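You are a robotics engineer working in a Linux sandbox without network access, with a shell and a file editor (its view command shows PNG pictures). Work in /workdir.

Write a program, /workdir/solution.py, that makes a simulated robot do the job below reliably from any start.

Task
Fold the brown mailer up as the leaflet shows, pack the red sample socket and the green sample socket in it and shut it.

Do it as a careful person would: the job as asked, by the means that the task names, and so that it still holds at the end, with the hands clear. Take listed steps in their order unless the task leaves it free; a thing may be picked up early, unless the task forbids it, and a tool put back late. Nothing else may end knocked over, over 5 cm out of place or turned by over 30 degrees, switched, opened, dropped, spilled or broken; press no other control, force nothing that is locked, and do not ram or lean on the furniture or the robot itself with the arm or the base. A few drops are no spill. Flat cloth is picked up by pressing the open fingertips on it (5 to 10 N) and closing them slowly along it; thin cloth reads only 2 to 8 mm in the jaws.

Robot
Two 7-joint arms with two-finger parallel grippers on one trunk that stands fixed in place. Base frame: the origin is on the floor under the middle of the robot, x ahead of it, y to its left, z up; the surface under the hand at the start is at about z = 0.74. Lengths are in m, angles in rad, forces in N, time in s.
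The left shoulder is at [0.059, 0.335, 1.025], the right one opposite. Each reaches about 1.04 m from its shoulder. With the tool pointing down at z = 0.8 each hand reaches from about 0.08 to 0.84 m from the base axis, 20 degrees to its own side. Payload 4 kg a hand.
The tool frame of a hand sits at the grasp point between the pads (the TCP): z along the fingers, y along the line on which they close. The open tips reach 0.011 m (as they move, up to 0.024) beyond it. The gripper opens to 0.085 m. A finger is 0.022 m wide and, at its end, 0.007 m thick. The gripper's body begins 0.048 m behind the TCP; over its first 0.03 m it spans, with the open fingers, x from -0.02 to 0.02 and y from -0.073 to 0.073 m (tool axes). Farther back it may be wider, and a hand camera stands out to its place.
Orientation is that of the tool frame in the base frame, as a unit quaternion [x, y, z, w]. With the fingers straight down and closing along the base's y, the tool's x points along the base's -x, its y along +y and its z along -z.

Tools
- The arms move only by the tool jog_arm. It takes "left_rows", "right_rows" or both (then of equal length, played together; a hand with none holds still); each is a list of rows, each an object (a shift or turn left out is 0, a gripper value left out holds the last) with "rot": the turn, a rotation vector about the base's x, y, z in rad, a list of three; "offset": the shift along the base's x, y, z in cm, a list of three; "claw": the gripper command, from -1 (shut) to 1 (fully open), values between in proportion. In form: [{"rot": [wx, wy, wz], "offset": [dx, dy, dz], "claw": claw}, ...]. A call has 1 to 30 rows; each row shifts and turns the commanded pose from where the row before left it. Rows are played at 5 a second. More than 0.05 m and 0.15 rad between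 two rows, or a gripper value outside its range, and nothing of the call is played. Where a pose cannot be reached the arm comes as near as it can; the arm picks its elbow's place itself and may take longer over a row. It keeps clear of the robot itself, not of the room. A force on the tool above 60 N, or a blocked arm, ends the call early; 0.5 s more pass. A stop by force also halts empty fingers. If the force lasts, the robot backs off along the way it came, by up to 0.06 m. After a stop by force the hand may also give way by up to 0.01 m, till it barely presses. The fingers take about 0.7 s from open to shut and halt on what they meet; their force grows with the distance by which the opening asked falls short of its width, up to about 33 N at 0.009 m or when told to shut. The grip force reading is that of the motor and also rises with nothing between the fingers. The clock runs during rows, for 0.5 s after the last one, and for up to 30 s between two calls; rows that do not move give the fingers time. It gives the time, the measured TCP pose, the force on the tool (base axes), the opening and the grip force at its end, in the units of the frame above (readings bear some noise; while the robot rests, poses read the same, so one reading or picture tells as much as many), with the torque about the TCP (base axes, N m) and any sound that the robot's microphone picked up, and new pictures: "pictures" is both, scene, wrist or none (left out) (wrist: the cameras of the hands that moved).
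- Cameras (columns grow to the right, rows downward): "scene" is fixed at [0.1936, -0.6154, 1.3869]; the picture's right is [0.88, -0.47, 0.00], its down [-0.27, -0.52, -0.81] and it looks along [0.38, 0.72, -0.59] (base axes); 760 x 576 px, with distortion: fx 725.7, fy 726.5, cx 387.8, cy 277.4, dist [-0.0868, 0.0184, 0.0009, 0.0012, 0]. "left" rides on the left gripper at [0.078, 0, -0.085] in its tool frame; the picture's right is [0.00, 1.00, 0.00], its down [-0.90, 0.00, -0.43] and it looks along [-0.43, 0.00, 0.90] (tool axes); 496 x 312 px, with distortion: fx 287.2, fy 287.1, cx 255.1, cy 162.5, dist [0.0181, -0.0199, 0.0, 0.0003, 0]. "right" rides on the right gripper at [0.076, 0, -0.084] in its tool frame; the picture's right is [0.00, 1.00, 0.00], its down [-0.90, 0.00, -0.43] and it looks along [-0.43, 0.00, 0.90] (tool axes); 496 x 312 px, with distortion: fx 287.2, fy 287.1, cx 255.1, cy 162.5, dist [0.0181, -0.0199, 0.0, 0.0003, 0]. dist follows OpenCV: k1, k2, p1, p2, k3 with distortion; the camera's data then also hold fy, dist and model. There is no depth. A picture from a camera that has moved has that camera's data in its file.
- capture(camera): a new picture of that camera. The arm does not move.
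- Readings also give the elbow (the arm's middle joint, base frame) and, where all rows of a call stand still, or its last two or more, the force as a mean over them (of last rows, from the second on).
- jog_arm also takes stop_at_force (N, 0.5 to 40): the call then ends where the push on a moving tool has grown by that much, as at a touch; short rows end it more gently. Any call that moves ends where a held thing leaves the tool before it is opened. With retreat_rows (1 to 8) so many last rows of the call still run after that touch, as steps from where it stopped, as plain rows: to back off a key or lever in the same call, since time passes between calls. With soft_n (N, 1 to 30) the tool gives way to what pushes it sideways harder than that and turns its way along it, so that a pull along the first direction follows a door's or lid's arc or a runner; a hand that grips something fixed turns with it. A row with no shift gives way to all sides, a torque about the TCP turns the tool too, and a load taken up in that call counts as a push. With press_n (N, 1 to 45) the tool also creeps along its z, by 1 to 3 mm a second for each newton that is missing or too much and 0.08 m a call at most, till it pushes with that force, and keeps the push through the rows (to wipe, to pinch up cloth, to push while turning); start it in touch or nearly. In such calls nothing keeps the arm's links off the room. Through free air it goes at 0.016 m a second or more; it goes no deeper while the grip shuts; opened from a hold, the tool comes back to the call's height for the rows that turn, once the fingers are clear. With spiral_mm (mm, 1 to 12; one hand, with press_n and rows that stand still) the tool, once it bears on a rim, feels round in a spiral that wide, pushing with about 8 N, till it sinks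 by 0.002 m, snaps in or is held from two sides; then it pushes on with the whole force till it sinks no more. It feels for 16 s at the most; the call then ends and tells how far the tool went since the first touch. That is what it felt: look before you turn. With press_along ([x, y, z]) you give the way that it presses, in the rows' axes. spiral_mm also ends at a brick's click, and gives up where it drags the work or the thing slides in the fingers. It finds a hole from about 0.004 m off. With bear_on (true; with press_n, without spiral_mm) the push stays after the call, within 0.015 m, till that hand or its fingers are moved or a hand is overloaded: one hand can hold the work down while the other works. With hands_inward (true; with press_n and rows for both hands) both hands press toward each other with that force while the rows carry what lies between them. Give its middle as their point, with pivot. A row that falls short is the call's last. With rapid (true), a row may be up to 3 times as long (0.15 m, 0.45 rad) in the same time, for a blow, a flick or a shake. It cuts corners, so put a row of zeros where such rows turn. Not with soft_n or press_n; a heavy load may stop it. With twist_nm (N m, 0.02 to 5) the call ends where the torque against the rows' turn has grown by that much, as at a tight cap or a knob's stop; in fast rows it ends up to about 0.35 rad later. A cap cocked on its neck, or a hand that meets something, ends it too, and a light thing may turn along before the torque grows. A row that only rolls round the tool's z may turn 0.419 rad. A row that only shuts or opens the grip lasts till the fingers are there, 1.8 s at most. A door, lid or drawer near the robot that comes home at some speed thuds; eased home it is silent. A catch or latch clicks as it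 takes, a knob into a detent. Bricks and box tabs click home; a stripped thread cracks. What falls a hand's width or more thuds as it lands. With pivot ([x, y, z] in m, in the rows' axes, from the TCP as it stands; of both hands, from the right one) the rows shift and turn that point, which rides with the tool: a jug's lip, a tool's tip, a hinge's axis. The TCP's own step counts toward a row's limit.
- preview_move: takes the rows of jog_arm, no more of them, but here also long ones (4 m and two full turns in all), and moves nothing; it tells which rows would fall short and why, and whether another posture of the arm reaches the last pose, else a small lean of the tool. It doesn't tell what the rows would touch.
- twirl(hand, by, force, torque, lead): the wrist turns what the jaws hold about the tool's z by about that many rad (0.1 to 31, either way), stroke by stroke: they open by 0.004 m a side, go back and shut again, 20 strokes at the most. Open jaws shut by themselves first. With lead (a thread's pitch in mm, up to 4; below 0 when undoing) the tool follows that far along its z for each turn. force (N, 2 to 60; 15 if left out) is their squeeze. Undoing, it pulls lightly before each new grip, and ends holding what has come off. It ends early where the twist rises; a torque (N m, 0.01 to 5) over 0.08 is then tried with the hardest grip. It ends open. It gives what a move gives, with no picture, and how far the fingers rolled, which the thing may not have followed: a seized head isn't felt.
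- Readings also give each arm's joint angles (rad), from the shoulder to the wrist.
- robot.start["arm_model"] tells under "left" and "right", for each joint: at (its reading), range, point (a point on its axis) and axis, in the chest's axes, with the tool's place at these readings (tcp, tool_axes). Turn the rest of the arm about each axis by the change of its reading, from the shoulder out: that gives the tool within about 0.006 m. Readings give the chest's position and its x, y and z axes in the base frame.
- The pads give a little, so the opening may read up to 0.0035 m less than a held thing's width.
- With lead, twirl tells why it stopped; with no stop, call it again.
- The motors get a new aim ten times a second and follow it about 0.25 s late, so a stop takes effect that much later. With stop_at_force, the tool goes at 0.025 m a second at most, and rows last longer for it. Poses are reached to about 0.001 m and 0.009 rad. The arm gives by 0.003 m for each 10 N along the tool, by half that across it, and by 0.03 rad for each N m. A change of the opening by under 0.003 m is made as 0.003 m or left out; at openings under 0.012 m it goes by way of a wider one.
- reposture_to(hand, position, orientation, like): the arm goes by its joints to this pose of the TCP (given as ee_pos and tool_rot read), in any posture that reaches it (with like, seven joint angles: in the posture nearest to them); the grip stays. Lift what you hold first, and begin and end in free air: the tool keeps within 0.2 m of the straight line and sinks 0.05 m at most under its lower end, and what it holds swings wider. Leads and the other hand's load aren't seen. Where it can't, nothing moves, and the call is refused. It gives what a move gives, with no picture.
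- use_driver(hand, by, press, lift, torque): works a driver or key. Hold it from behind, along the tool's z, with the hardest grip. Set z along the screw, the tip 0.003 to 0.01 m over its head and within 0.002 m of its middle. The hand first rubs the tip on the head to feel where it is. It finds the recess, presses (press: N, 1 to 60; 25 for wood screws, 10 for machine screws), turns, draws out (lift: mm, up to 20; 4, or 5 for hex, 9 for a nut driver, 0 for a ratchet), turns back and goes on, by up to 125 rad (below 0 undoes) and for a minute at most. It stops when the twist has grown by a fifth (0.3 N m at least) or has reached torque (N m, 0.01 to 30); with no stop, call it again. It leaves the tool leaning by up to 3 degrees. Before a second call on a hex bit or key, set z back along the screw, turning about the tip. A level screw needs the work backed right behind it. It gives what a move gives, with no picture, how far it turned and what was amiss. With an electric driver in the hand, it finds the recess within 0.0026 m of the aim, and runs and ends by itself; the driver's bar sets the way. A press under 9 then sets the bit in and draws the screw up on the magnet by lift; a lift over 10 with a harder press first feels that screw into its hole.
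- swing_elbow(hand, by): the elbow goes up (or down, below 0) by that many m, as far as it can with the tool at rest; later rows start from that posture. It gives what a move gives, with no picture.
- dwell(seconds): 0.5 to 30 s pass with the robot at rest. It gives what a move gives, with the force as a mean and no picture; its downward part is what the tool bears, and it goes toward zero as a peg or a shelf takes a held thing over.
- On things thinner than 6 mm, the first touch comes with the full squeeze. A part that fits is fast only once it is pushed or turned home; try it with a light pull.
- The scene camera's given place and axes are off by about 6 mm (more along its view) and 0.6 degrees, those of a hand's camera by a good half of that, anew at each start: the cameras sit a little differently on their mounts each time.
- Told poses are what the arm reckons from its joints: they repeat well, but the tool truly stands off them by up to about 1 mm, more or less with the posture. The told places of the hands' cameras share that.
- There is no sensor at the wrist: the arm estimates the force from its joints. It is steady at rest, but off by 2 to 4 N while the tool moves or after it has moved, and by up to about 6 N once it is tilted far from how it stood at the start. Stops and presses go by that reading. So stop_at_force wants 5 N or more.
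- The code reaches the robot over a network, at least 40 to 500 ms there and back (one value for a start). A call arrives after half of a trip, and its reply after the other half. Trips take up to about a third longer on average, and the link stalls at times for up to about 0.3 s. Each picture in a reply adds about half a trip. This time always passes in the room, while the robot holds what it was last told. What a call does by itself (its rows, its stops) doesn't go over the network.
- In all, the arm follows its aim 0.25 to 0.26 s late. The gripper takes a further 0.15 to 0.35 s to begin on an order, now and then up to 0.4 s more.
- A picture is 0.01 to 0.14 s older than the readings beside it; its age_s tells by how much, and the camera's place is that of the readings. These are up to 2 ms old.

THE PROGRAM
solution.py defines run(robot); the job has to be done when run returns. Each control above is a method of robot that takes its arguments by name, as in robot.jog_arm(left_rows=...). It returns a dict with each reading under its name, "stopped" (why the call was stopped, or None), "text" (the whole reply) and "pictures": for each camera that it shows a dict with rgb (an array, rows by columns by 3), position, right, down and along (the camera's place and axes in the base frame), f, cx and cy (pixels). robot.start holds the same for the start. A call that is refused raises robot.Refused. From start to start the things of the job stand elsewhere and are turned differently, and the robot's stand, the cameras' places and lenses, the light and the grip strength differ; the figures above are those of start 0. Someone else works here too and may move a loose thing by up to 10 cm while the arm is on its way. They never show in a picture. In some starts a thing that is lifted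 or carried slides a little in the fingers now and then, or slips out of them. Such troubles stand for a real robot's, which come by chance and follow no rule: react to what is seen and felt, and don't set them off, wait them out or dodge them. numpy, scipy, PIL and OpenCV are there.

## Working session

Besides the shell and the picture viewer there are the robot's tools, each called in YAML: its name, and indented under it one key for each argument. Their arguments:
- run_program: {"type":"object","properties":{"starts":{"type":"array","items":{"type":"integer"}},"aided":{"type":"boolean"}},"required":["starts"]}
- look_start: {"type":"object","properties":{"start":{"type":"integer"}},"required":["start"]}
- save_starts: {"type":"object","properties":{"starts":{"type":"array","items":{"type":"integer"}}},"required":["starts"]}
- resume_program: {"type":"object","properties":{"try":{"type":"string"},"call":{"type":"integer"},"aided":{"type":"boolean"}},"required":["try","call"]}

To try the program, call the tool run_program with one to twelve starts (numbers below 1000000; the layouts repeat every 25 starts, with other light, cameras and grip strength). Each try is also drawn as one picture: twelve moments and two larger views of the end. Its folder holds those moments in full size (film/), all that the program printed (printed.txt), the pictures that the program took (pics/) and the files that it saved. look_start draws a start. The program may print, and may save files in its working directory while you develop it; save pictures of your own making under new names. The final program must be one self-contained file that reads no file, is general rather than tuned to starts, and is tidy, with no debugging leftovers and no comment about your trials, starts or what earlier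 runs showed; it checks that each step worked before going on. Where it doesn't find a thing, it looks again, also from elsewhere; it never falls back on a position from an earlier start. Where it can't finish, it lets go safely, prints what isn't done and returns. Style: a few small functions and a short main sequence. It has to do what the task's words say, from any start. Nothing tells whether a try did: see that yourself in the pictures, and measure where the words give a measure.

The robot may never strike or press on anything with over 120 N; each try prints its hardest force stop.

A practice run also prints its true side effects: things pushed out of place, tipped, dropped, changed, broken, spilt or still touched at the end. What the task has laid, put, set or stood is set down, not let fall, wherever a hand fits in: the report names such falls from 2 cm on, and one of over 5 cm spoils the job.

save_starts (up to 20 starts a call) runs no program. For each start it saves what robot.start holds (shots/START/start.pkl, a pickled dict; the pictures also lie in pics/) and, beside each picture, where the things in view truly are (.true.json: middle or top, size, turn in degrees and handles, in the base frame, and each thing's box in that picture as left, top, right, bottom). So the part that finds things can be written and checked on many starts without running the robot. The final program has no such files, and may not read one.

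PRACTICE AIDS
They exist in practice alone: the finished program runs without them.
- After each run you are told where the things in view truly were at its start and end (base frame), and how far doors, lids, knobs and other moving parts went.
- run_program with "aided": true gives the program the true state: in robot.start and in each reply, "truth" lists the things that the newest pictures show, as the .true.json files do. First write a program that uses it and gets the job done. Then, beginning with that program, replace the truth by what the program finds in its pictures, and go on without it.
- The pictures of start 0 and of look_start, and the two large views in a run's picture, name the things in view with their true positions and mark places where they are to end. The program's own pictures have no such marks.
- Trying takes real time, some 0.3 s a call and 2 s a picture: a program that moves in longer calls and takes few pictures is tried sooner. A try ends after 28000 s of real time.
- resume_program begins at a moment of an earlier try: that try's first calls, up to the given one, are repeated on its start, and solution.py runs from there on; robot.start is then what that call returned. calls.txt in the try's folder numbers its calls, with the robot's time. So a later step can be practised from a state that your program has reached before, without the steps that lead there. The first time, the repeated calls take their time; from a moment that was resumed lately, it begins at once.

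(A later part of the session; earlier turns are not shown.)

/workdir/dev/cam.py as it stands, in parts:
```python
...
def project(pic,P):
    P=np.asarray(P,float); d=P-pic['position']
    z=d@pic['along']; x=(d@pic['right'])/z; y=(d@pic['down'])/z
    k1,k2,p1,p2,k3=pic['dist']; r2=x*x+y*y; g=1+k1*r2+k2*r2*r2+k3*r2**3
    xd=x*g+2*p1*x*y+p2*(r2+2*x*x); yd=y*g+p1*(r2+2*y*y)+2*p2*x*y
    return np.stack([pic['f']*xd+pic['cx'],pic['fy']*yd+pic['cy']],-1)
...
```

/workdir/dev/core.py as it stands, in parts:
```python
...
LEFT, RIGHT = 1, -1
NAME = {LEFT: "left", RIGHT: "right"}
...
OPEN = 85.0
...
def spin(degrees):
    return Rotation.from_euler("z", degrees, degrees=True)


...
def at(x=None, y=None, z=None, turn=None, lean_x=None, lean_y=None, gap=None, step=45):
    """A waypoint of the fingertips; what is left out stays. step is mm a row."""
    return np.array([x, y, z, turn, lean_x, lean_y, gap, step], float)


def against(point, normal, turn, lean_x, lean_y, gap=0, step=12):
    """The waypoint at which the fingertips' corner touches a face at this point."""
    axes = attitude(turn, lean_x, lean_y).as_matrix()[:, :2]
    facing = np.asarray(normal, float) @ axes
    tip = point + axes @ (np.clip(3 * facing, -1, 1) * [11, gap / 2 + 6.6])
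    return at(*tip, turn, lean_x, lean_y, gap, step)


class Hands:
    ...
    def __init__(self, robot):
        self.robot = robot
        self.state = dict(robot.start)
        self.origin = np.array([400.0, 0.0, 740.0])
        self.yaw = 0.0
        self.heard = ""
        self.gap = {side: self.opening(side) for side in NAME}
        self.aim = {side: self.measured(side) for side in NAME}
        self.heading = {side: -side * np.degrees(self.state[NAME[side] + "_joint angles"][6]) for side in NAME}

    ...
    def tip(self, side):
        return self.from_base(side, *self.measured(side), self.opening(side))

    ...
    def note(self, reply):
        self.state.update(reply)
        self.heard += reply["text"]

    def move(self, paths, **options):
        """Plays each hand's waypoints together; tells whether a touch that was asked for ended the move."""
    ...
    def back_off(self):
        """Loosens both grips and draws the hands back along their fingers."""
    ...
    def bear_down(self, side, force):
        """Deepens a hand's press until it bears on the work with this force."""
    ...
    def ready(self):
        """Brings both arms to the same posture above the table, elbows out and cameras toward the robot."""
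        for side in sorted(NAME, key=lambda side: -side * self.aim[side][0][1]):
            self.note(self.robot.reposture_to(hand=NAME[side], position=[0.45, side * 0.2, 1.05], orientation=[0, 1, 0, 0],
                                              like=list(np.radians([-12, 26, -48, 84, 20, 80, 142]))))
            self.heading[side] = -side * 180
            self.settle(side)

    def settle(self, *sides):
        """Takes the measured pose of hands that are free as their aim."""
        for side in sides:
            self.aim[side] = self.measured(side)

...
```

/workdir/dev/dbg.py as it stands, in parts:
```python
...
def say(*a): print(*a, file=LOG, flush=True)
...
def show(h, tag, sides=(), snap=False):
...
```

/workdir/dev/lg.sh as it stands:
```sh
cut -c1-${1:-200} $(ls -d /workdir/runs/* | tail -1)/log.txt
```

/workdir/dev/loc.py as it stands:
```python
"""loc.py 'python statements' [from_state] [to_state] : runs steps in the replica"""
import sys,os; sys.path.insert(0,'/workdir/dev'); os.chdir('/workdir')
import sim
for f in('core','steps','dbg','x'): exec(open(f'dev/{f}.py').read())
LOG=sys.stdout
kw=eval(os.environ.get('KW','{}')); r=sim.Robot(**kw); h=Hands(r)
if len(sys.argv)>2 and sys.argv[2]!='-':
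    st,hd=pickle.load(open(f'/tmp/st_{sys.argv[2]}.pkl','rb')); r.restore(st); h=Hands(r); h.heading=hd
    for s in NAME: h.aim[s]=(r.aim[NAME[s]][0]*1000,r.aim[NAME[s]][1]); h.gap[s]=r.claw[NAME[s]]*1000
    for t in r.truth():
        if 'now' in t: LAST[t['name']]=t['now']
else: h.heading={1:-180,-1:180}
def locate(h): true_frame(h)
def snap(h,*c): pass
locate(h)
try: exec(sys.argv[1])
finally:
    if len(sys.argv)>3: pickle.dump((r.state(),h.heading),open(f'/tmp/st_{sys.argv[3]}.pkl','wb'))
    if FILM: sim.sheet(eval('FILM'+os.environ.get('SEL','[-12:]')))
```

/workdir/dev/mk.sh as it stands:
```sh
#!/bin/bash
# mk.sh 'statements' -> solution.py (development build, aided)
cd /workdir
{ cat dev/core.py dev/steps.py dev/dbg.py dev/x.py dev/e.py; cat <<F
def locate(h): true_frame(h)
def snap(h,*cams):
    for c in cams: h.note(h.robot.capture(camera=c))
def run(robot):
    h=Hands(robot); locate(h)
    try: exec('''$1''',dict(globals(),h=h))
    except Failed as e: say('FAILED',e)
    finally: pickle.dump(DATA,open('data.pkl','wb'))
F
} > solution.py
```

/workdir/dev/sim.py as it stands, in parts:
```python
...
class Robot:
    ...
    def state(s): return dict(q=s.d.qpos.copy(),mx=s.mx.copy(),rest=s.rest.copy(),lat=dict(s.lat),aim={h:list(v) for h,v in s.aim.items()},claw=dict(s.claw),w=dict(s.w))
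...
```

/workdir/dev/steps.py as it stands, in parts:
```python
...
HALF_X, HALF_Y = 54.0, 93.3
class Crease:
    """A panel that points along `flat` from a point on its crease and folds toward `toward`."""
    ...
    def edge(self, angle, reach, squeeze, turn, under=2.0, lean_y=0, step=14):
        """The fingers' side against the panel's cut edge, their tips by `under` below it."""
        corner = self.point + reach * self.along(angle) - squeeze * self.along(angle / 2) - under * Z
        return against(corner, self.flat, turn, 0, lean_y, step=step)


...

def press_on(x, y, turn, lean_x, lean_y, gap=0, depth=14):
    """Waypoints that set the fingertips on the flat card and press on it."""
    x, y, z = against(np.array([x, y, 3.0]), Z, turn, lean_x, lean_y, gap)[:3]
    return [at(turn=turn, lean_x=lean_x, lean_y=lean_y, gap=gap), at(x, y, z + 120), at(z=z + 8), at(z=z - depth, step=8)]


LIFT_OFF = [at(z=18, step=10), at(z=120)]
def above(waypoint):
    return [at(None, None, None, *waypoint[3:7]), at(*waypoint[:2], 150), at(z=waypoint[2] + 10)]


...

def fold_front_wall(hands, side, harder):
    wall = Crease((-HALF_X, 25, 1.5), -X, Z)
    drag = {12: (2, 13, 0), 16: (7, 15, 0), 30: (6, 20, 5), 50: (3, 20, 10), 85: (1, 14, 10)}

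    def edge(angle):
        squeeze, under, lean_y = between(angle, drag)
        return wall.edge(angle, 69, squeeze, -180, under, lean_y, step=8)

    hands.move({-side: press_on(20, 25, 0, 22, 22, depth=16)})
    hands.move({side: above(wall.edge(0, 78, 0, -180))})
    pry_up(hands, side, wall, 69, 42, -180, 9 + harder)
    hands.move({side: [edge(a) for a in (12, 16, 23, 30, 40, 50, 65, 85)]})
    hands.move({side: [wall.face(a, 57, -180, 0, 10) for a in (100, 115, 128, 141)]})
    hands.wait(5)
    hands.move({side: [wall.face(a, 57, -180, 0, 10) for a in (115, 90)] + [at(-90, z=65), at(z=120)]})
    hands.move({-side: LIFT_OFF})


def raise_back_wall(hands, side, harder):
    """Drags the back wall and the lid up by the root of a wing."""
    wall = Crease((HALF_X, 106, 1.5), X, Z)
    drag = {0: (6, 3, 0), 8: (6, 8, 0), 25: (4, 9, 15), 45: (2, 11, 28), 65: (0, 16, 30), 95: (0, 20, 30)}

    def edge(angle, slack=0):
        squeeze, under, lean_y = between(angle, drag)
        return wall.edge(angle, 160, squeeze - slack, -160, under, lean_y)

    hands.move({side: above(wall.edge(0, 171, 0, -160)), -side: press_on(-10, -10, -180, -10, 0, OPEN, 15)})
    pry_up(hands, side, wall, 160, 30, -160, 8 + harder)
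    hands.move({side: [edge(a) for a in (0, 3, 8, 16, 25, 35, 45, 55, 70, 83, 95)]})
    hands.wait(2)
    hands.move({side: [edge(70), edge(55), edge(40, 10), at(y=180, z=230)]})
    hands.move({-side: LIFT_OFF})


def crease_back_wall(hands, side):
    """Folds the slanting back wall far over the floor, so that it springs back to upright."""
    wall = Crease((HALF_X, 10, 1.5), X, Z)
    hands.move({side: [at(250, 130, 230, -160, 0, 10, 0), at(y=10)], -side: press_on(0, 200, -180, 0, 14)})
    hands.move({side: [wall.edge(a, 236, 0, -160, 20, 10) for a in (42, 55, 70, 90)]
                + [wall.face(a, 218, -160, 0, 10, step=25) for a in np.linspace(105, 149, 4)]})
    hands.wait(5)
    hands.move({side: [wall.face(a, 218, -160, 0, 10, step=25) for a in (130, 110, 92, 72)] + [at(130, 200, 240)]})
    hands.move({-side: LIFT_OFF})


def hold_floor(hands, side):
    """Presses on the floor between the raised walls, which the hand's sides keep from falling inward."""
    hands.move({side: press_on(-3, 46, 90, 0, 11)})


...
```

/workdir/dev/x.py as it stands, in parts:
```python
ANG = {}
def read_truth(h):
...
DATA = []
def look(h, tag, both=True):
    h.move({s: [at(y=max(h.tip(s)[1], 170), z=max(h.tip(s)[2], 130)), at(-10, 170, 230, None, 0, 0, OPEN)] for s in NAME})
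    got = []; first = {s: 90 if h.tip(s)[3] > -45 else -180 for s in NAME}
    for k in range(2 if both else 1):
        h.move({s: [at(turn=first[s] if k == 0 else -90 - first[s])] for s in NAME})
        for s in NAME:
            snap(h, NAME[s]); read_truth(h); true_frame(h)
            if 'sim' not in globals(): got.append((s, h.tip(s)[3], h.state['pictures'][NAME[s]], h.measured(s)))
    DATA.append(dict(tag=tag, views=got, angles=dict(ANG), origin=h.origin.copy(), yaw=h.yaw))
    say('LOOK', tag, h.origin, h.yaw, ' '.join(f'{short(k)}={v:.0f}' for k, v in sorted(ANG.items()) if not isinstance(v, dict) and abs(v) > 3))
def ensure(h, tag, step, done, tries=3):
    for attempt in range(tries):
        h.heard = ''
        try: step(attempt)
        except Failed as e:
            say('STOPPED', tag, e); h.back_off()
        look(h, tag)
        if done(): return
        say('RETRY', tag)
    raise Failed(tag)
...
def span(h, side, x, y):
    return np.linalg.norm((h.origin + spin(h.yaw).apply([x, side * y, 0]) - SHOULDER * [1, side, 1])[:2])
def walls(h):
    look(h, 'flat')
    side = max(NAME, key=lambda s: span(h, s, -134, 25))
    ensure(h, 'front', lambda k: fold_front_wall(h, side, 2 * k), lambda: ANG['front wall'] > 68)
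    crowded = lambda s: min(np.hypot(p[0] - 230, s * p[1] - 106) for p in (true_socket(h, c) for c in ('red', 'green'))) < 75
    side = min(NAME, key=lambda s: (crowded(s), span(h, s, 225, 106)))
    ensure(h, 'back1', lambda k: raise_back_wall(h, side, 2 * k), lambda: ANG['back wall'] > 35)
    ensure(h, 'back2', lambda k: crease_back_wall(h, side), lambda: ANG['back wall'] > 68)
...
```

```bash
cd /workdir; for d in runs/035_*; do echo == $d; cut -c1-230 $d/log.txt; done
```

```text
== runs/035_start18
#2 ready t=32 l(123,138,299) F(0,1,1) j79,145 r(199,255,299) F(0,0,0) j79,146 M(0,0,1|0,0) 
FAILED a hand cannot reach its place
== runs/035_start8
#2 ready t=16 l(-57,190,300) F(-0,1,-0) j79,145 r(-57,211,299) F(1,0,0) j79,145 M(0,0,1|0,0) 
25 0 9 6 hold [-3.  5. 22.] down [-2.  0. 13.] sq [-15.   0.  14.] [-132.7   -0.6] lift [-7. -0. -3.] [-129.2   10.8] ANG 8.7 M [ 4. -1.]
40 0 9 6 hold [-7.  9. 39.] down [-2.  3. 12.] sq [-14.   1.  12.] [-133.6   -0.5] lift [-5.  1. -2.] [-129.9   11.1] ANG 9.2 M [ 4. -2.]
40 0 13 6 hold [-2.  7. 33.] down [-3.  2. 14.] sq [-19.   2.  18.] [-131.7   -0.5] lift [-13.  -1.  -2.] [-128.4    9.8] ANG 8.6 M [ 5. -2.]
40 4 9 6 hold [-3.  8. 35.] down [-2. -0. 12.] sq [-16.   1.  16.] [-134.6   -0.3] lift [-9.  0. -1.] [-131.6   11.1] ANG 9.7 M [ 2. -1.]
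40 4 13 6 hold [-0.  7. 34.] down [-1.  0. 12.] sq [-20.   1.  16.] [-133.7   -0.5] lift [-14.   0.  -3.] [-129.4   10.4] ANG 8.8 M [ 4. -1.]
40 4 13 3 hold [-0.  8. 35.] down [-2. -1.  5.] sq [-19.   1.  11.] [-133.    -0.2] lift [-13.   1.  -1.] [-129.5   10.1] ANG 8.7 M [ 4. -1.]
40 4 17 6 hold [ 2.  6. 34.] down [-1.  0. 14.] sq [-23.   2.  17.] [-131.9   -0.4] lift [-15.   1.   0.] [-128.2    9.1] ANG 7.8 M [ 5. -1.]
30 6 13 6 hold [ 3.  5. 27.] down [-2.  2. 12.] sq [-21.   0.  17.] [-134.3   -0.4] lift [-14.   1.   0.] [-130.1   10. ] ANG 8.6 M [ 3. -1.]
40 4 6 6 hold [-5. 11. 39.] down [-1.  1. 12.] sq [-9. -0. 13.] [-134.    -0.4] lift [-1. -1. -1.] [-127.6   13.6] ANG 0.0 M [ 1. -1.]
```

```bash
cd /workdir && cut -c1-330 runs/035_start18/calls.txt | tail -5; cat > /tmp/k.py <<'E'
import sys; sys.path.insert(0,'/workdir/dev')
print(open('/workdir/runs/035_start18/printed.txt').read()[:500])
E
python3 /tmp/k.py; grep -n "^class\|^def\|    def " dev/sim.py
```

```text
4 39.7 s jog_arm
5 44.2 s jog_arm
6 44.2 s capture
7 45.6 s jog_arm
8 46.5 s jog_arm

5:class Refused(Exception): pass
6:def prism(name,pts,t=1.5):
8:def rect(x0,x1,y0,y1): return [(x0,y0),(x1,y0),(x1,y1),(x0,y1)]
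21:def hand(h,col):
36:def q_of(w): return np.arctan2(37,44)-np.arcsin(np.clip((w*500+7.7-13.2)/57.49,-1,1))
37:def w_of(q): return (13.2+57.49*np.sin(np.arctan2(37,44)-q)-7.7)/500
38:class Robot:
40:    def __init__(s,c=(0.39,0.028),yaw=0,socks=((137,225,20),(221,-252,-55)),mu=0.5,msock=0.12,stiff=1.0,angles=None):
43:        def body(n,o):
81:    def creases(s,dt):
97:    def tick(s):
103:    def clear(s):
123:    def pose(s,h):
125:    def force(s,h):
127:    def angle(s,k): return float(np.degrees(s.d.joint(k).qpos[0]))
128:    def truth(s):
134:    def reply(s,stopped):
141:    def dwell(s,seconds):
144:    def capture(s,camera): return dict(truth=s.truth(),pictures={})
145:    def jog_arm(s,left_rows=None,right_rows=None,pictures=None,stop_at_force=None,press_n=None,bear_on=False,press_along=None,**kw):
175:    def contacts(s):
186:    def draw(s,az=200,el=30,dist=.75,look=(0.03,0,.07),W=400,H=320,f=700):
195:    def state(s): return dict(q=s.d.qpos.copy(),mx=s.mx.copy(),rest=s.rest.copy(),lat=dict(s.lat),aim={h:list(v) for h,v in s.aim.items()},claw=dict(s.claw),w=dict(s.w))
196:    def restore(s,t):
200:def sheet(ims,cols=4,f='v/a.png'):
```

View /workdir/runs/035_start18/film.png

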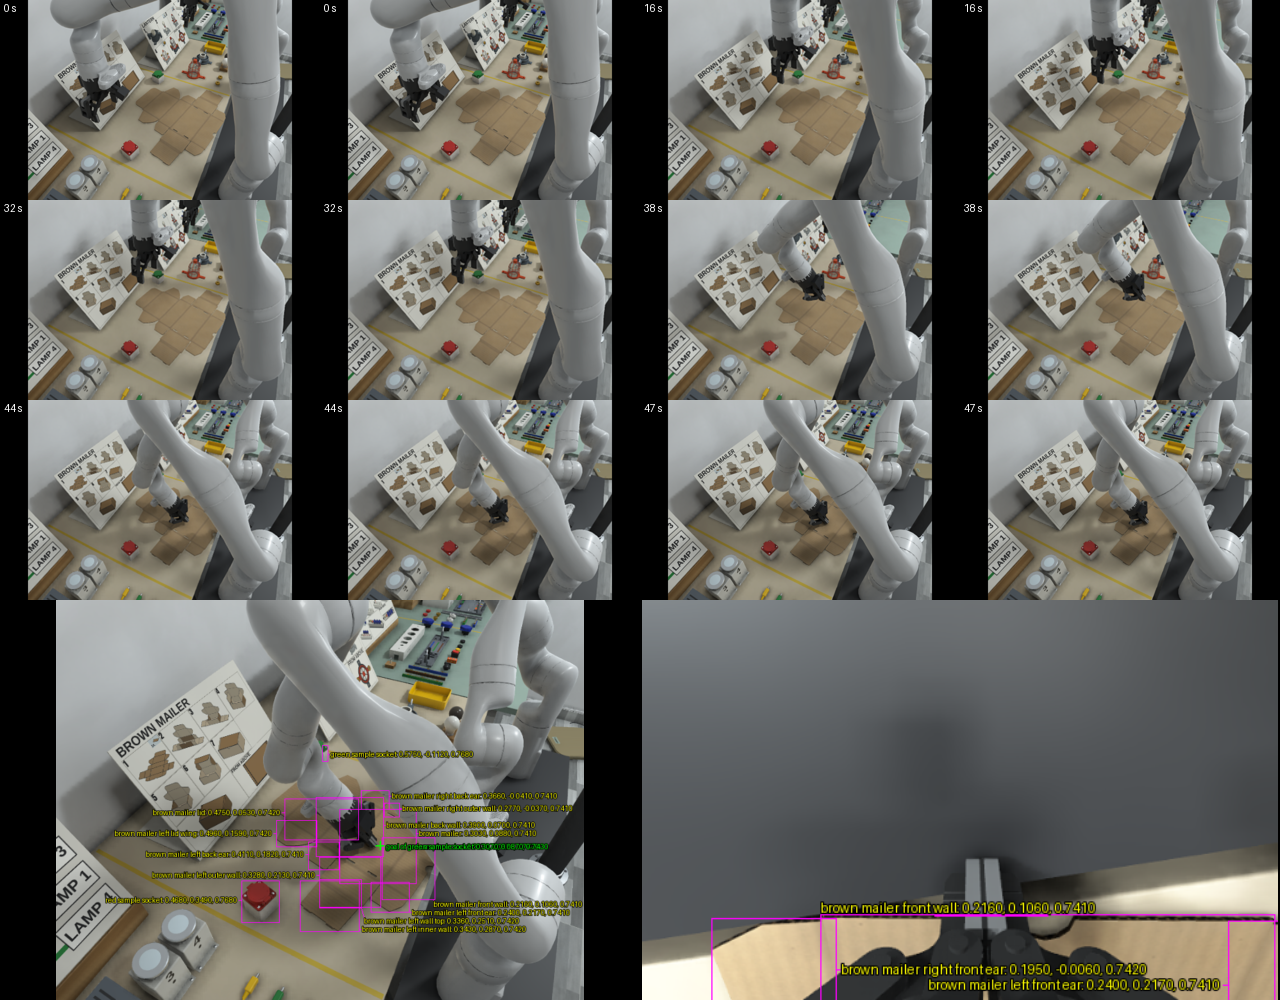

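```bash
cd /workdir && cat dev/cam.py | head -40; cat > /tmp/t.py <<'E'
import sys,pickle,json,numpy as np,cv2
sys.path.insert(0,'/workdir/dev')
from cam import *
ims=[]
for s in (18,11,4,22,1,3,8,0):
    d=pickle.load(open(f'/workdir/shots/{s}/start.pkl','rb')); p=d['pictures']['scene']
    xs=np.arange(0.0,0.8,0.002); ys=np.arange(0.45,-0.45,-0.002)
    Xg,Yg=np.meshgrid(xs,ys); P=np.c_[Xg.ravel(),Yg.ravel(),np.full(Xg.size,.74)]
    uv=project(p,P).reshape(*Xg.shape,2).astype(np.float32)
    im=cv2.remap(np.ascontiguousarray(p['rgb'][:,:,::-1]),uv[...,0],uv[...,1],1)
    for x in (0.1,0.2,0.3): cv2.line(im,(int(x/0.002),0),(int(x/0.002),30),(0,0,255),1)
    cv2.putText(im,str(s),(5,50),0,1,(0,255,255),2); ims.append(im)
cv2.imwrite('/workdir/v/a.png',np.vstack([np.hstack(ims[:4]),np.hstack(ims[4:])]))
E
python3 /tmp/t.py
```

```text
import numpy as np, cv2
def project(pic,P):
    P=np.asarray(P,float); d=P-pic['position']
    z=d@pic['along']; x=(d@pic['right'])/z; y=(d@pic['down'])/z
    k1,k2,p1,p2,k3=pic['dist']; r2=x*x+y*y; g=1+k1*r2+k2*r2*r2+k3*r2**3
    xd=x*g+2*p1*x*y+p2*(r2+2*x*x); yd=y*g+p1*(r2+2*y*y)+2*p2*x*y
    return np.stack([pic['f']*xd+pic['cx'],pic['fy']*yd+pic['cy']],-1)
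def ortho(pic,c,a,xr,yr,res,z=0.743):
    xs=np.arange(xr[0],xr[1],res); ys=np.arange(yr[0],yr[1],res)
    X,Y=np.meshgrid(xs,ys,indexing='ij')
    P=np.stack([c[0]+np.cos(a)*X-np.sin(a)*Y,c[1]+np.sin(a)*X+np.cos(a)*Y,np.full_like(X,z)],-1)
    uv=project(pic,P).astype(np.float32)
    return cv2.remap(pic['rgb'],uv[...,0],uv[...,1],cv2.INTER_CUBIC)
```

View /workdir/v/a.png

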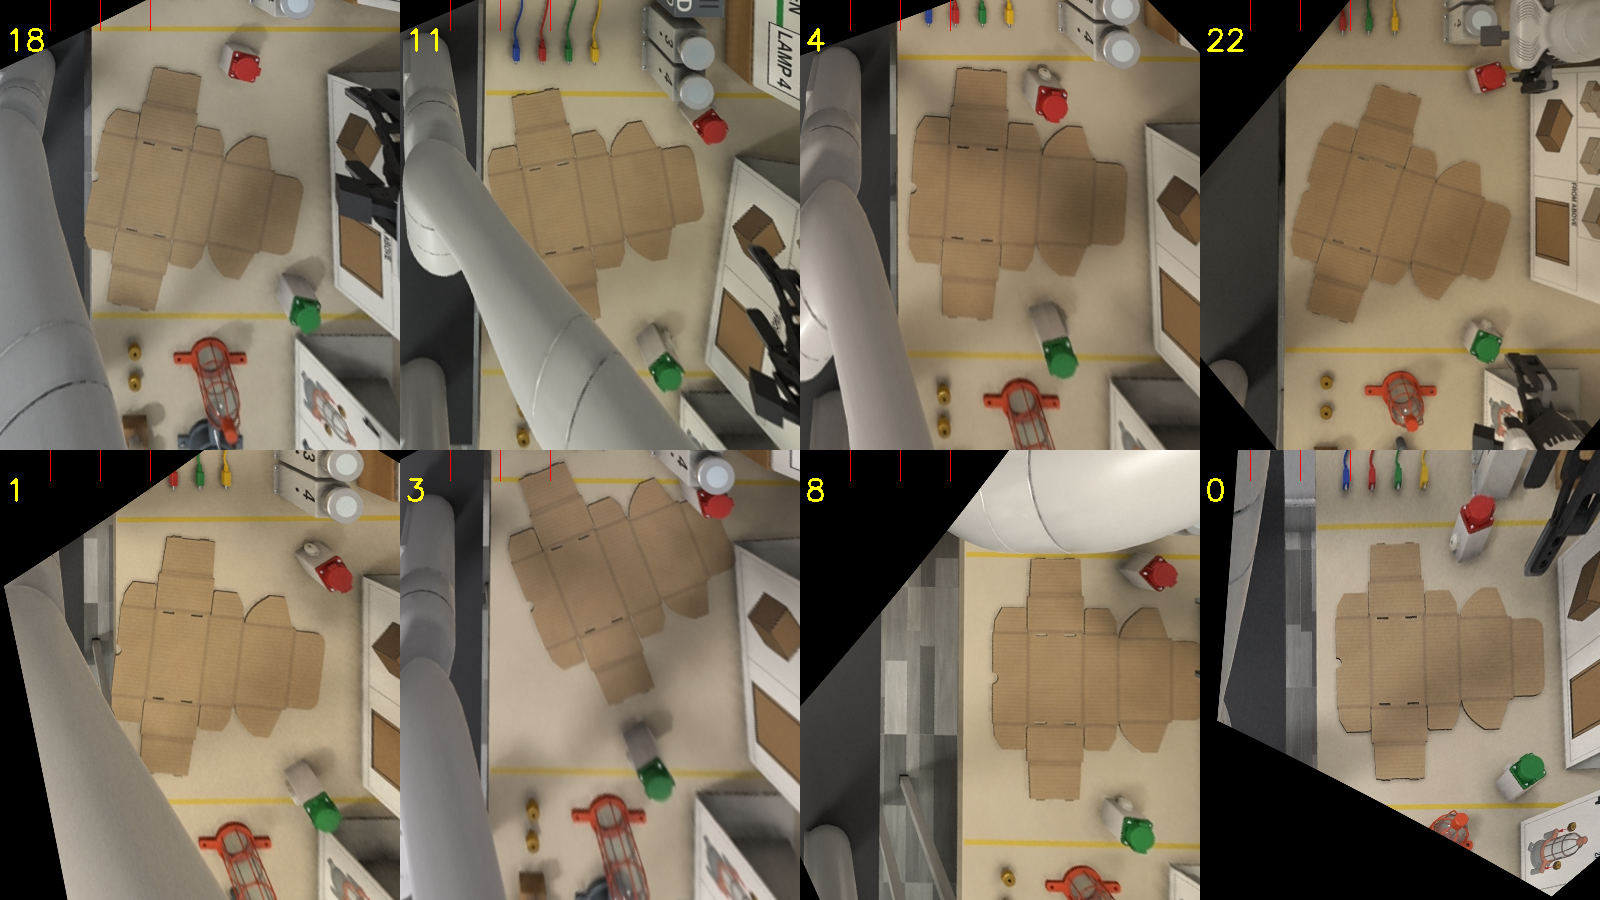

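```bash
cd /workdir && cat > dev/e.py <<'E'
def exp1(h):
    h.heading = {LEFT: 0, RIGHT: 180}
    wall = Crease((-HALF_X, 25, 1.5), -X, Z)
    show(h, 'now', NAME); say({s: np.degrees(h.state[NAME[s] + '_joint angles']) for s in NAME}, h.state['left_elbow'], h.state['right_elbow'])
    p = press_on(20, 25, 0, 22, 22); side = RIGHT
    for k in range(1):
        try:
            h.move({-side: [at(*p[1][:2], 16), p[3]], side: [at(*wall.edge(0, 78, 0, -180)[:2], 8)]}); h.bear_down(-side, 25)
            h.move({side: [at(z=-6, step=6)]})
        except Failed: say(h.state['text'][-900:])
E
dev/mk.sh 'exp1(h)'
```

```text
(no output)
```

resume_program:
  try: "035_start18"
  call: 6
  aided: true

```text
start 18: the program ran to its end; ended at 47 s after 2 calls; force stops 0; side effects: sample box is still touched; picture: runs/036_start18/film.png
truly, at the start (base frame, m): brown mailer middle [0.303, 0.088, 0.741], turned -101.0 degrees; red sample socket middle [0.468, 0.349, 0.768], turned 77.0 degrees; brown mailer inside top [0.307, 0.087, 0.743], turned -101.0 degrees; green sample socket middle [0.575, -0.112, 0.768], turned -12.0 degrees; socket lid middle [0.464, 0.35, 0.794], turned to -0.0 degrees (shut 0.0, open 115.0); caged glass middle [0.413, -0.245, 0.794], turned 0.0 degrees; lantern leaflet middle [0.677, -0.41, 0.873], turned -90.0 degrees; yellow plug middle [0.394, 0.492, 0.746], turned 90.0 degrees; socket lid middle [0.576, -0.108, 0.794], turned to -0.0 degrees (shut 0.0, open 115.0); brown mailer left inner wall middle [0.343, 0.287, 0.741], turned to 0.0 degrees (shut 90.0, open 0.0); new bulb middle [0.263, -0.385, 0.781], turned -90.0 degrees; green plug middle [0.342, 0.492, 0.746], turned 90.0 degrees; brown mailer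 left wall top middle [0.336, 0.251, 0.741], turned to 0.0 degrees (shut 90.0, open 0.0); brown mailer left back ear middle [0.411, 0.182, 0.741], turned to 0.0 degrees (shut 90.0, open 0.0); brown mailer left lid wing middle [0.496, 0.159, 0.741], turned to 0.0 degrees (shut 90.0, open 0.0); blackened bulb middle [0.263, -0.445, 0.781], turned -90.0 degrees
truly, at the end (base frame, m): brown mailer middle [0.303, 0.088, 0.741], turned -101.0 degrees; red sample socket middle [0.468, 0.349, 0.768], turned 77.0 degrees; brown mailer inside top [0.307, 0.087, 0.743], turned -101.0 degrees; green sample socket middle [0.575, -0.112, 0.768], turned -12.0 degrees; brown mailer front wall middle [0.216, 0.106, 0.741], turned to 0.0 degrees (shut 90.0, open 0.0); brown mailer back wall middle [0.39, 0.07, 0.741], turned to 0.0 degrees (shut 90.0, open 0.0); brown mailer left outer wall middle [0.328, 0.213, 0.741], turned to 0.0 degrees (shut 90.0, open 0.0); brown mailer right front ear middle [0.195, -0.006, 0.742], turned to 0.0 degrees (shut 90.0, open 0.0); brown mailer left back ear middle [0.411, 0.182, 0.741], turned to 0.0 degrees (shut 90.0, open 0.0); brown mailer left front ear middle [0.24, 0.217, 0.741], turned to 0.0 degrees (shut 90.0, open 0.0); brown mailer left wall top middle [0.336, 0.251, 0.742], turned to -0.0 degrees (shut 90.0, open 0.0); brown mailer lid middle [0.475, 0.053, 0.742], turned to -0.0 degrees (shut 90.0, open 0.0); brown mailer right back ear middle [0.366, -0.041, 0.741], turned to 0.0 degrees (shut 90.0, open 0.0); brown mailer right outer wall middle [0.277, -0.037, 0.741], turned to 0.0 degrees (shut 90.0, open 0.0); brown mailer left lid wing middle [0.496, 0.159, 0.742], turned to 0.0 degrees (shut 90.0, open 0.0); brown mailer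 left inner wall middle [0.343, 0.287, 0.742], turned to -0.0 degrees (shut 90.0, open 0.0)
truly, parts that move: socket lid turns from 0 (shut) to 115 (open) degrees: -0 at the start, -0 to -0 on the way, -0 at the end; socket lid turns from 0 (shut) to 115 (open) degrees: -0 at the start, -0 to -0 on the way, -0 at the end; brown mailer left inner wall turns from 90 (shut) to 0 (open) degrees: 0 at the start, 0 to 0 on the way, -0 at the end; brown mailer left wall top turns from 90 (shut) to 0 (open) degrees: 0 at the start, 0 to 0 on the way, -0 at the end; brown mailer left back ear turns from 90 (shut) to 0 (open) degrees: 0 at the start, 0 to 0 on the way, 0 at the end; brown mailer left lid wing turns from 90 (shut) to 0 (open) degrees: 0 at the start, 0 to 0 on the way, 0 at the end; brown mailer left outer wall turns from 90 (shut) to 0 (open) degrees: -0 at the start, -0 to -0 on the way, 0 at the end; brown mailer back wall turns from 90 (shut) to 0 (open) degrees: -0 at the start, -0 to -0 on the way, 0 at the end
```

```bash
cd /workdir && dev/lg.sh 400
```

```text
#0 now t=44 l(10,19,17) F(-1,2,1) j45,8 r(-144,25,9) F(2,0,1) j39,58 M(0,0,1|0,0) taken
{1: array([  7.4,  44.9, -14.9, 111.8, -20.2,  45.1,   8.1]), -1: array([ 54.7,  45. , -33.6, 107.8,  38.3,  39.2,  57.5])} [0.3541, 0.298, 1.324] [0.2362, -0.0931, 1.325]
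#1  t=46 l(11,20,6) F(-3,5,30) j44,9 r(-143,24,9) F(1,0,2) j39,58 M(0,0,1|0,0) 
#2  t=47 r(-142,25,4) F(1,0,1) j39,57 M(0,0,1|0,0) right hand out of reach, approached as far as the arm can: row 2 (row 2: the arm would meet the robot's body; short by 0.005 m and 0.0 rad)
0.1125, 0.7668]
left_tool_rot: [0.958, -0.095, -0.206, 0.174]
left_ft_force: [-2.0, 5.2, 29.9]
left_moment: [-0.31, 0.29, 0.16]
left_opening: 0.0
left_gripper_force: 32.0
left_joint angles: [0.119, 0.815, -0.265, 1.948, -0.354, 0.764, 0.164]
left_elbow: [0.3639, 0.2991, 1.3142]
right_ee_pos: [0.1584, 0.0911, 0.7686]
right_tool_rot: [0.097, 0.995, -0.002, 0.001]
right_ft_force: [1.4, -0.6, 1.3]
right_moment: [0.02, 0.24, 0.11]
right_opening: 0.0
right_gripper_force: 32.3
right_joint angles: [0.958, 0.796, -0.578, 1.881, 0.677, 0.674, 0.998]
right_elbow: [0.2372, -0.0902, 1.3217]
right hand out of reach, approached as far as the arm can: row 2 (row 2: the arm would meet the robot's body; short by 0.005 m and 0.0 rad)
right joints allow a turn about the tool's z of: [4.014, -2.443]
chest position: [-0.0004, -0.0, 1.0248]
chest axes: [[1.0, 0.0, 0.0003], [0.0, 1.0, 0.0], [-0.0003, 0.0, 1.0]]
```

```bash
cd /workdir
python3 - <<'E'
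s=open('/workdir/dev/core.py').read()
s=s.replace('''        for side in sorted(NAME, key=lambda side: -side * self.aim[side][0][1]):
            self.note(self.robot.reposture_to(hand=NAME[side], position=[0.45, side * 0.2, 1.05], orientation=[0, 1, 0, 0],
                                              like=list(np.radians([-12, 26, -48, 84, 20, 80, 142]))))
            self.heading[side] = -side * 180
            self.settle(side)
''','''        posture = np.radians([-12, 26, -48, 84, 20, 80, 142])
        for side in sorted(NAME, key=lambda side: -side * self.aim[side][0][1]):
            if np.abs(self.state[NAME[side] + "_joint angles"] - posture).max() > 0.8:
                self.note(self.robot.reposture_to(hand=NAME[side], position=[0.45, side * 0.2, 1.05],
                                                  orientation=[0, 1, 0, 0], like=list(posture)))
        self.settle(*NAME)
''')
s=s.replace('''{side: -side * np.degrees(self.state[NAME[side] + "_joint angles"][6]) for side in NAME}''','''{side: -side * 180.0 for side in NAME}''')
open('/workdir/dev/core.py','w').write(s)

s=open('/workdir/dev/steps.py').read()
s=s.replace('''def press_on(x, y, turn, lean_x, lean_y, gap=0, depth=14):
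    """Waypoints that set the fingertips on the flat card and press on it."""
    x, y, z = against(np.array([x, y, 3.0]), Z, turn, lean_x, lean_y, gap)[:3]
    return [at(turn=turn, lean_x=lean_x, lean_y=lean_y, gap=gap), at(x, y, z + 120), at(z=z + 8), at(z=z - depth, step=8)]
''','''def hold(hands, side, x, y, turn, lean_x, lean_y, gap=0, force=30):
    """Sets the fingertips on the flat card and presses on it."""
    x, y, z = against(np.array([x, y, 3.0]), Z, turn, lean_x, lean_y, gap)[:3]
    hands.move({side: [at(turn=turn, lean_x=lean_x, lean_y=lean_y, gap=gap), at(x, y, z + 120), at(z=z + 8),
                       at(z=z - 0.45 * force, step=8)]})
    hands.bear_down(side, force)
''')
s=s.replace('''def fold_front_wall(''','''def nudge(hands, side, by):
    """Drags the flat mailer straight away from the robot."""
    hold(hands, side, 0, 0, 0, 0, 0, OPEN, 15)
    hands.origin[0] += by + 3
    hands.move({side: [at(0, 0, step=8)]})
    hands.move({side: LIFT_OFF})


def fold_front_wall(''')
s=s.replace("hands.move({-side: press_on(20, 25, 0, 22, 22, depth=16)})","hold(hands, -side, 20, 10, 0, 22, 22, force=37)")
s=s.replace("above(wall.edge(0, 78, 0, -180))","above(wall.edge(0, 74, 0, -180))").replace("-180, 9 + harder)","-180, 13 + harder)")
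s=s.replace("hands.move({side: above(wall.edge(0, 171, 0, -160)), -side: press_on(-10, -10, -180, -10, 0, OPEN, 15)})",
"hands.move({side: above(wall.edge(0, 169, 0, -160))})\n    hold(hands, -side, -10, -10, -180, -10, 0, OPEN, 35)")
s=s.replace("hands.move({side: [at(250, 130, 230, -160, 0, 10, 0), at(y=10)], -side: press_on(0, 200, -180, 0, 14)})",
"hands.move({side: [at(250, 130, 230, -160, 0, 10, 0), at(y=10)]})\n    hold(hands, -side, 0, 200, -170, 0, 14)")
s=s.replace("hands.move({side: press_on(-3, 46, 90, 0, 11)})","hold(hands, side, -3, 46, 90, 0, 11)")
open('/workdir/dev/steps.py','w').write(s)

s=open('/workdir/dev/x.py').read()
s=s.replace("first = {s: 90 if h.tip(s)[3] > -45 else -180 for s in NAME}","first = {s: 10 if h.tip(s)[3] > -75 else -165 for s in NAME}").replace("else -90 - first[s]","else -155 - first[s]")
s=s.replace("at(-10, 170, 230, None, 0, 0, OPEN)] for s in NAME})\n    got = []; first = {s: 10 if h.tip(s)[3] > -75 else -165 for s in NAME}\n",
 "at(-10, 160, 230, first[s], 0, 0, OPEN)] for s in NAME})\n    got = []\n")
s=s.replace("def look(h, tag, both=True):\n","def look(h, tag, both=True):\n    first = {s: 10 if h.tip(s)[3] > -75 else -165 for s in NAME}\n    for k in list(ANG):\n        if 'socket' not in k: del ANG[k]\n")
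s=s.replace("        h.move({s: [at(turn=first[s] if k == 0 else -155 - first[s])] for s in NAME})\n","        if k: h.move({s: [at(turn=-155 - first[s])] for s in NAME})\n")
s=s.replace("ANG = {}","class Angles(dict):\n    def __missing__(s, k):\n        say('UNSEEN', k); return 100\nANG = Angles()")
s=s.replace('''    look(h, 'flat')
    side = max(NAME, key=lambda s: span(h, s, -134, 25))
''','''    h.ready(); look(h, 'flat')
    side = max(NAME, key=lambda s: span(h, s, -134, 25))
    short_by = 205 - (h.origin + spin(h.yaw).apply([-123, side * 25, 0]))[0]
    if short_by > 5: nudge(h, -side, short_by); look(h, 'nudged')
''')
s=s.replace("say('STOPPED', tag, e); h.back_off()","say('STOPPED', tag, e, h.state['text'][-420:-120].replace('\\n', ' | ')); h.back_off()")
s=s.replace("for attempt in range(tries):","for attempt in range(min(tries, 2)):")
open('/workdir/dev/x.py','w').write(s)
E
echo > dev/e.py
cat > dev/sum.sh <<'E'
#!/bin/bash
# summary of all starts of the last run
n=$(ls -d /workdir/runs/* | tail -1 | sed 's/.*runs\///; s/_.*//'); n=${1:-$n}
for d in /workdir/runs/${n}_*; do echo "== $d"; grep -E "^(LOOK|STOPPED|RETRY|FAILED|UNSEEN|NOTE)|out of reach|stopped|heard" $d/log.txt | sed 's/ 740\.\]/]/; s/approached as far as the arm can//' | cut -c1-${2:-260}; done
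E
chmod +x dev/sum.sh; python3 dev/loc.py "h.ready=lambda:0; walls(h)" 2>&1 | grep -E "LOOK|Error|error|STOP|line" ; dev/mk.sh 'walls(h); ears(h); sides(h); packing(h); shutting(h)'
```

```text
LOOK flat [390.  28. 740.] -2.2679291902250043e-05 
LOOK front [392.2  29.2 740. ] 0.32009331570274924 front=80
LOOK back1 [391.9  29.4 740. ] 0.5269149223233143 back=49 front=80
LOOK back2 [371.5  26.6 740. ] 4.85686717153105 back=79 front=80
```

```bash
cd /workdir && sed -i 's/hold(hands, -side, 20, 10, 0, 22, 22, force=37)/hold(hands, -side, 20, 25, 0, 22, 22, force=37)/' dev/steps.py && dev/mk.sh 'walls(h); ears(h); sides(h); packing(h); shutting(h)'
```

```text
(no output)
```

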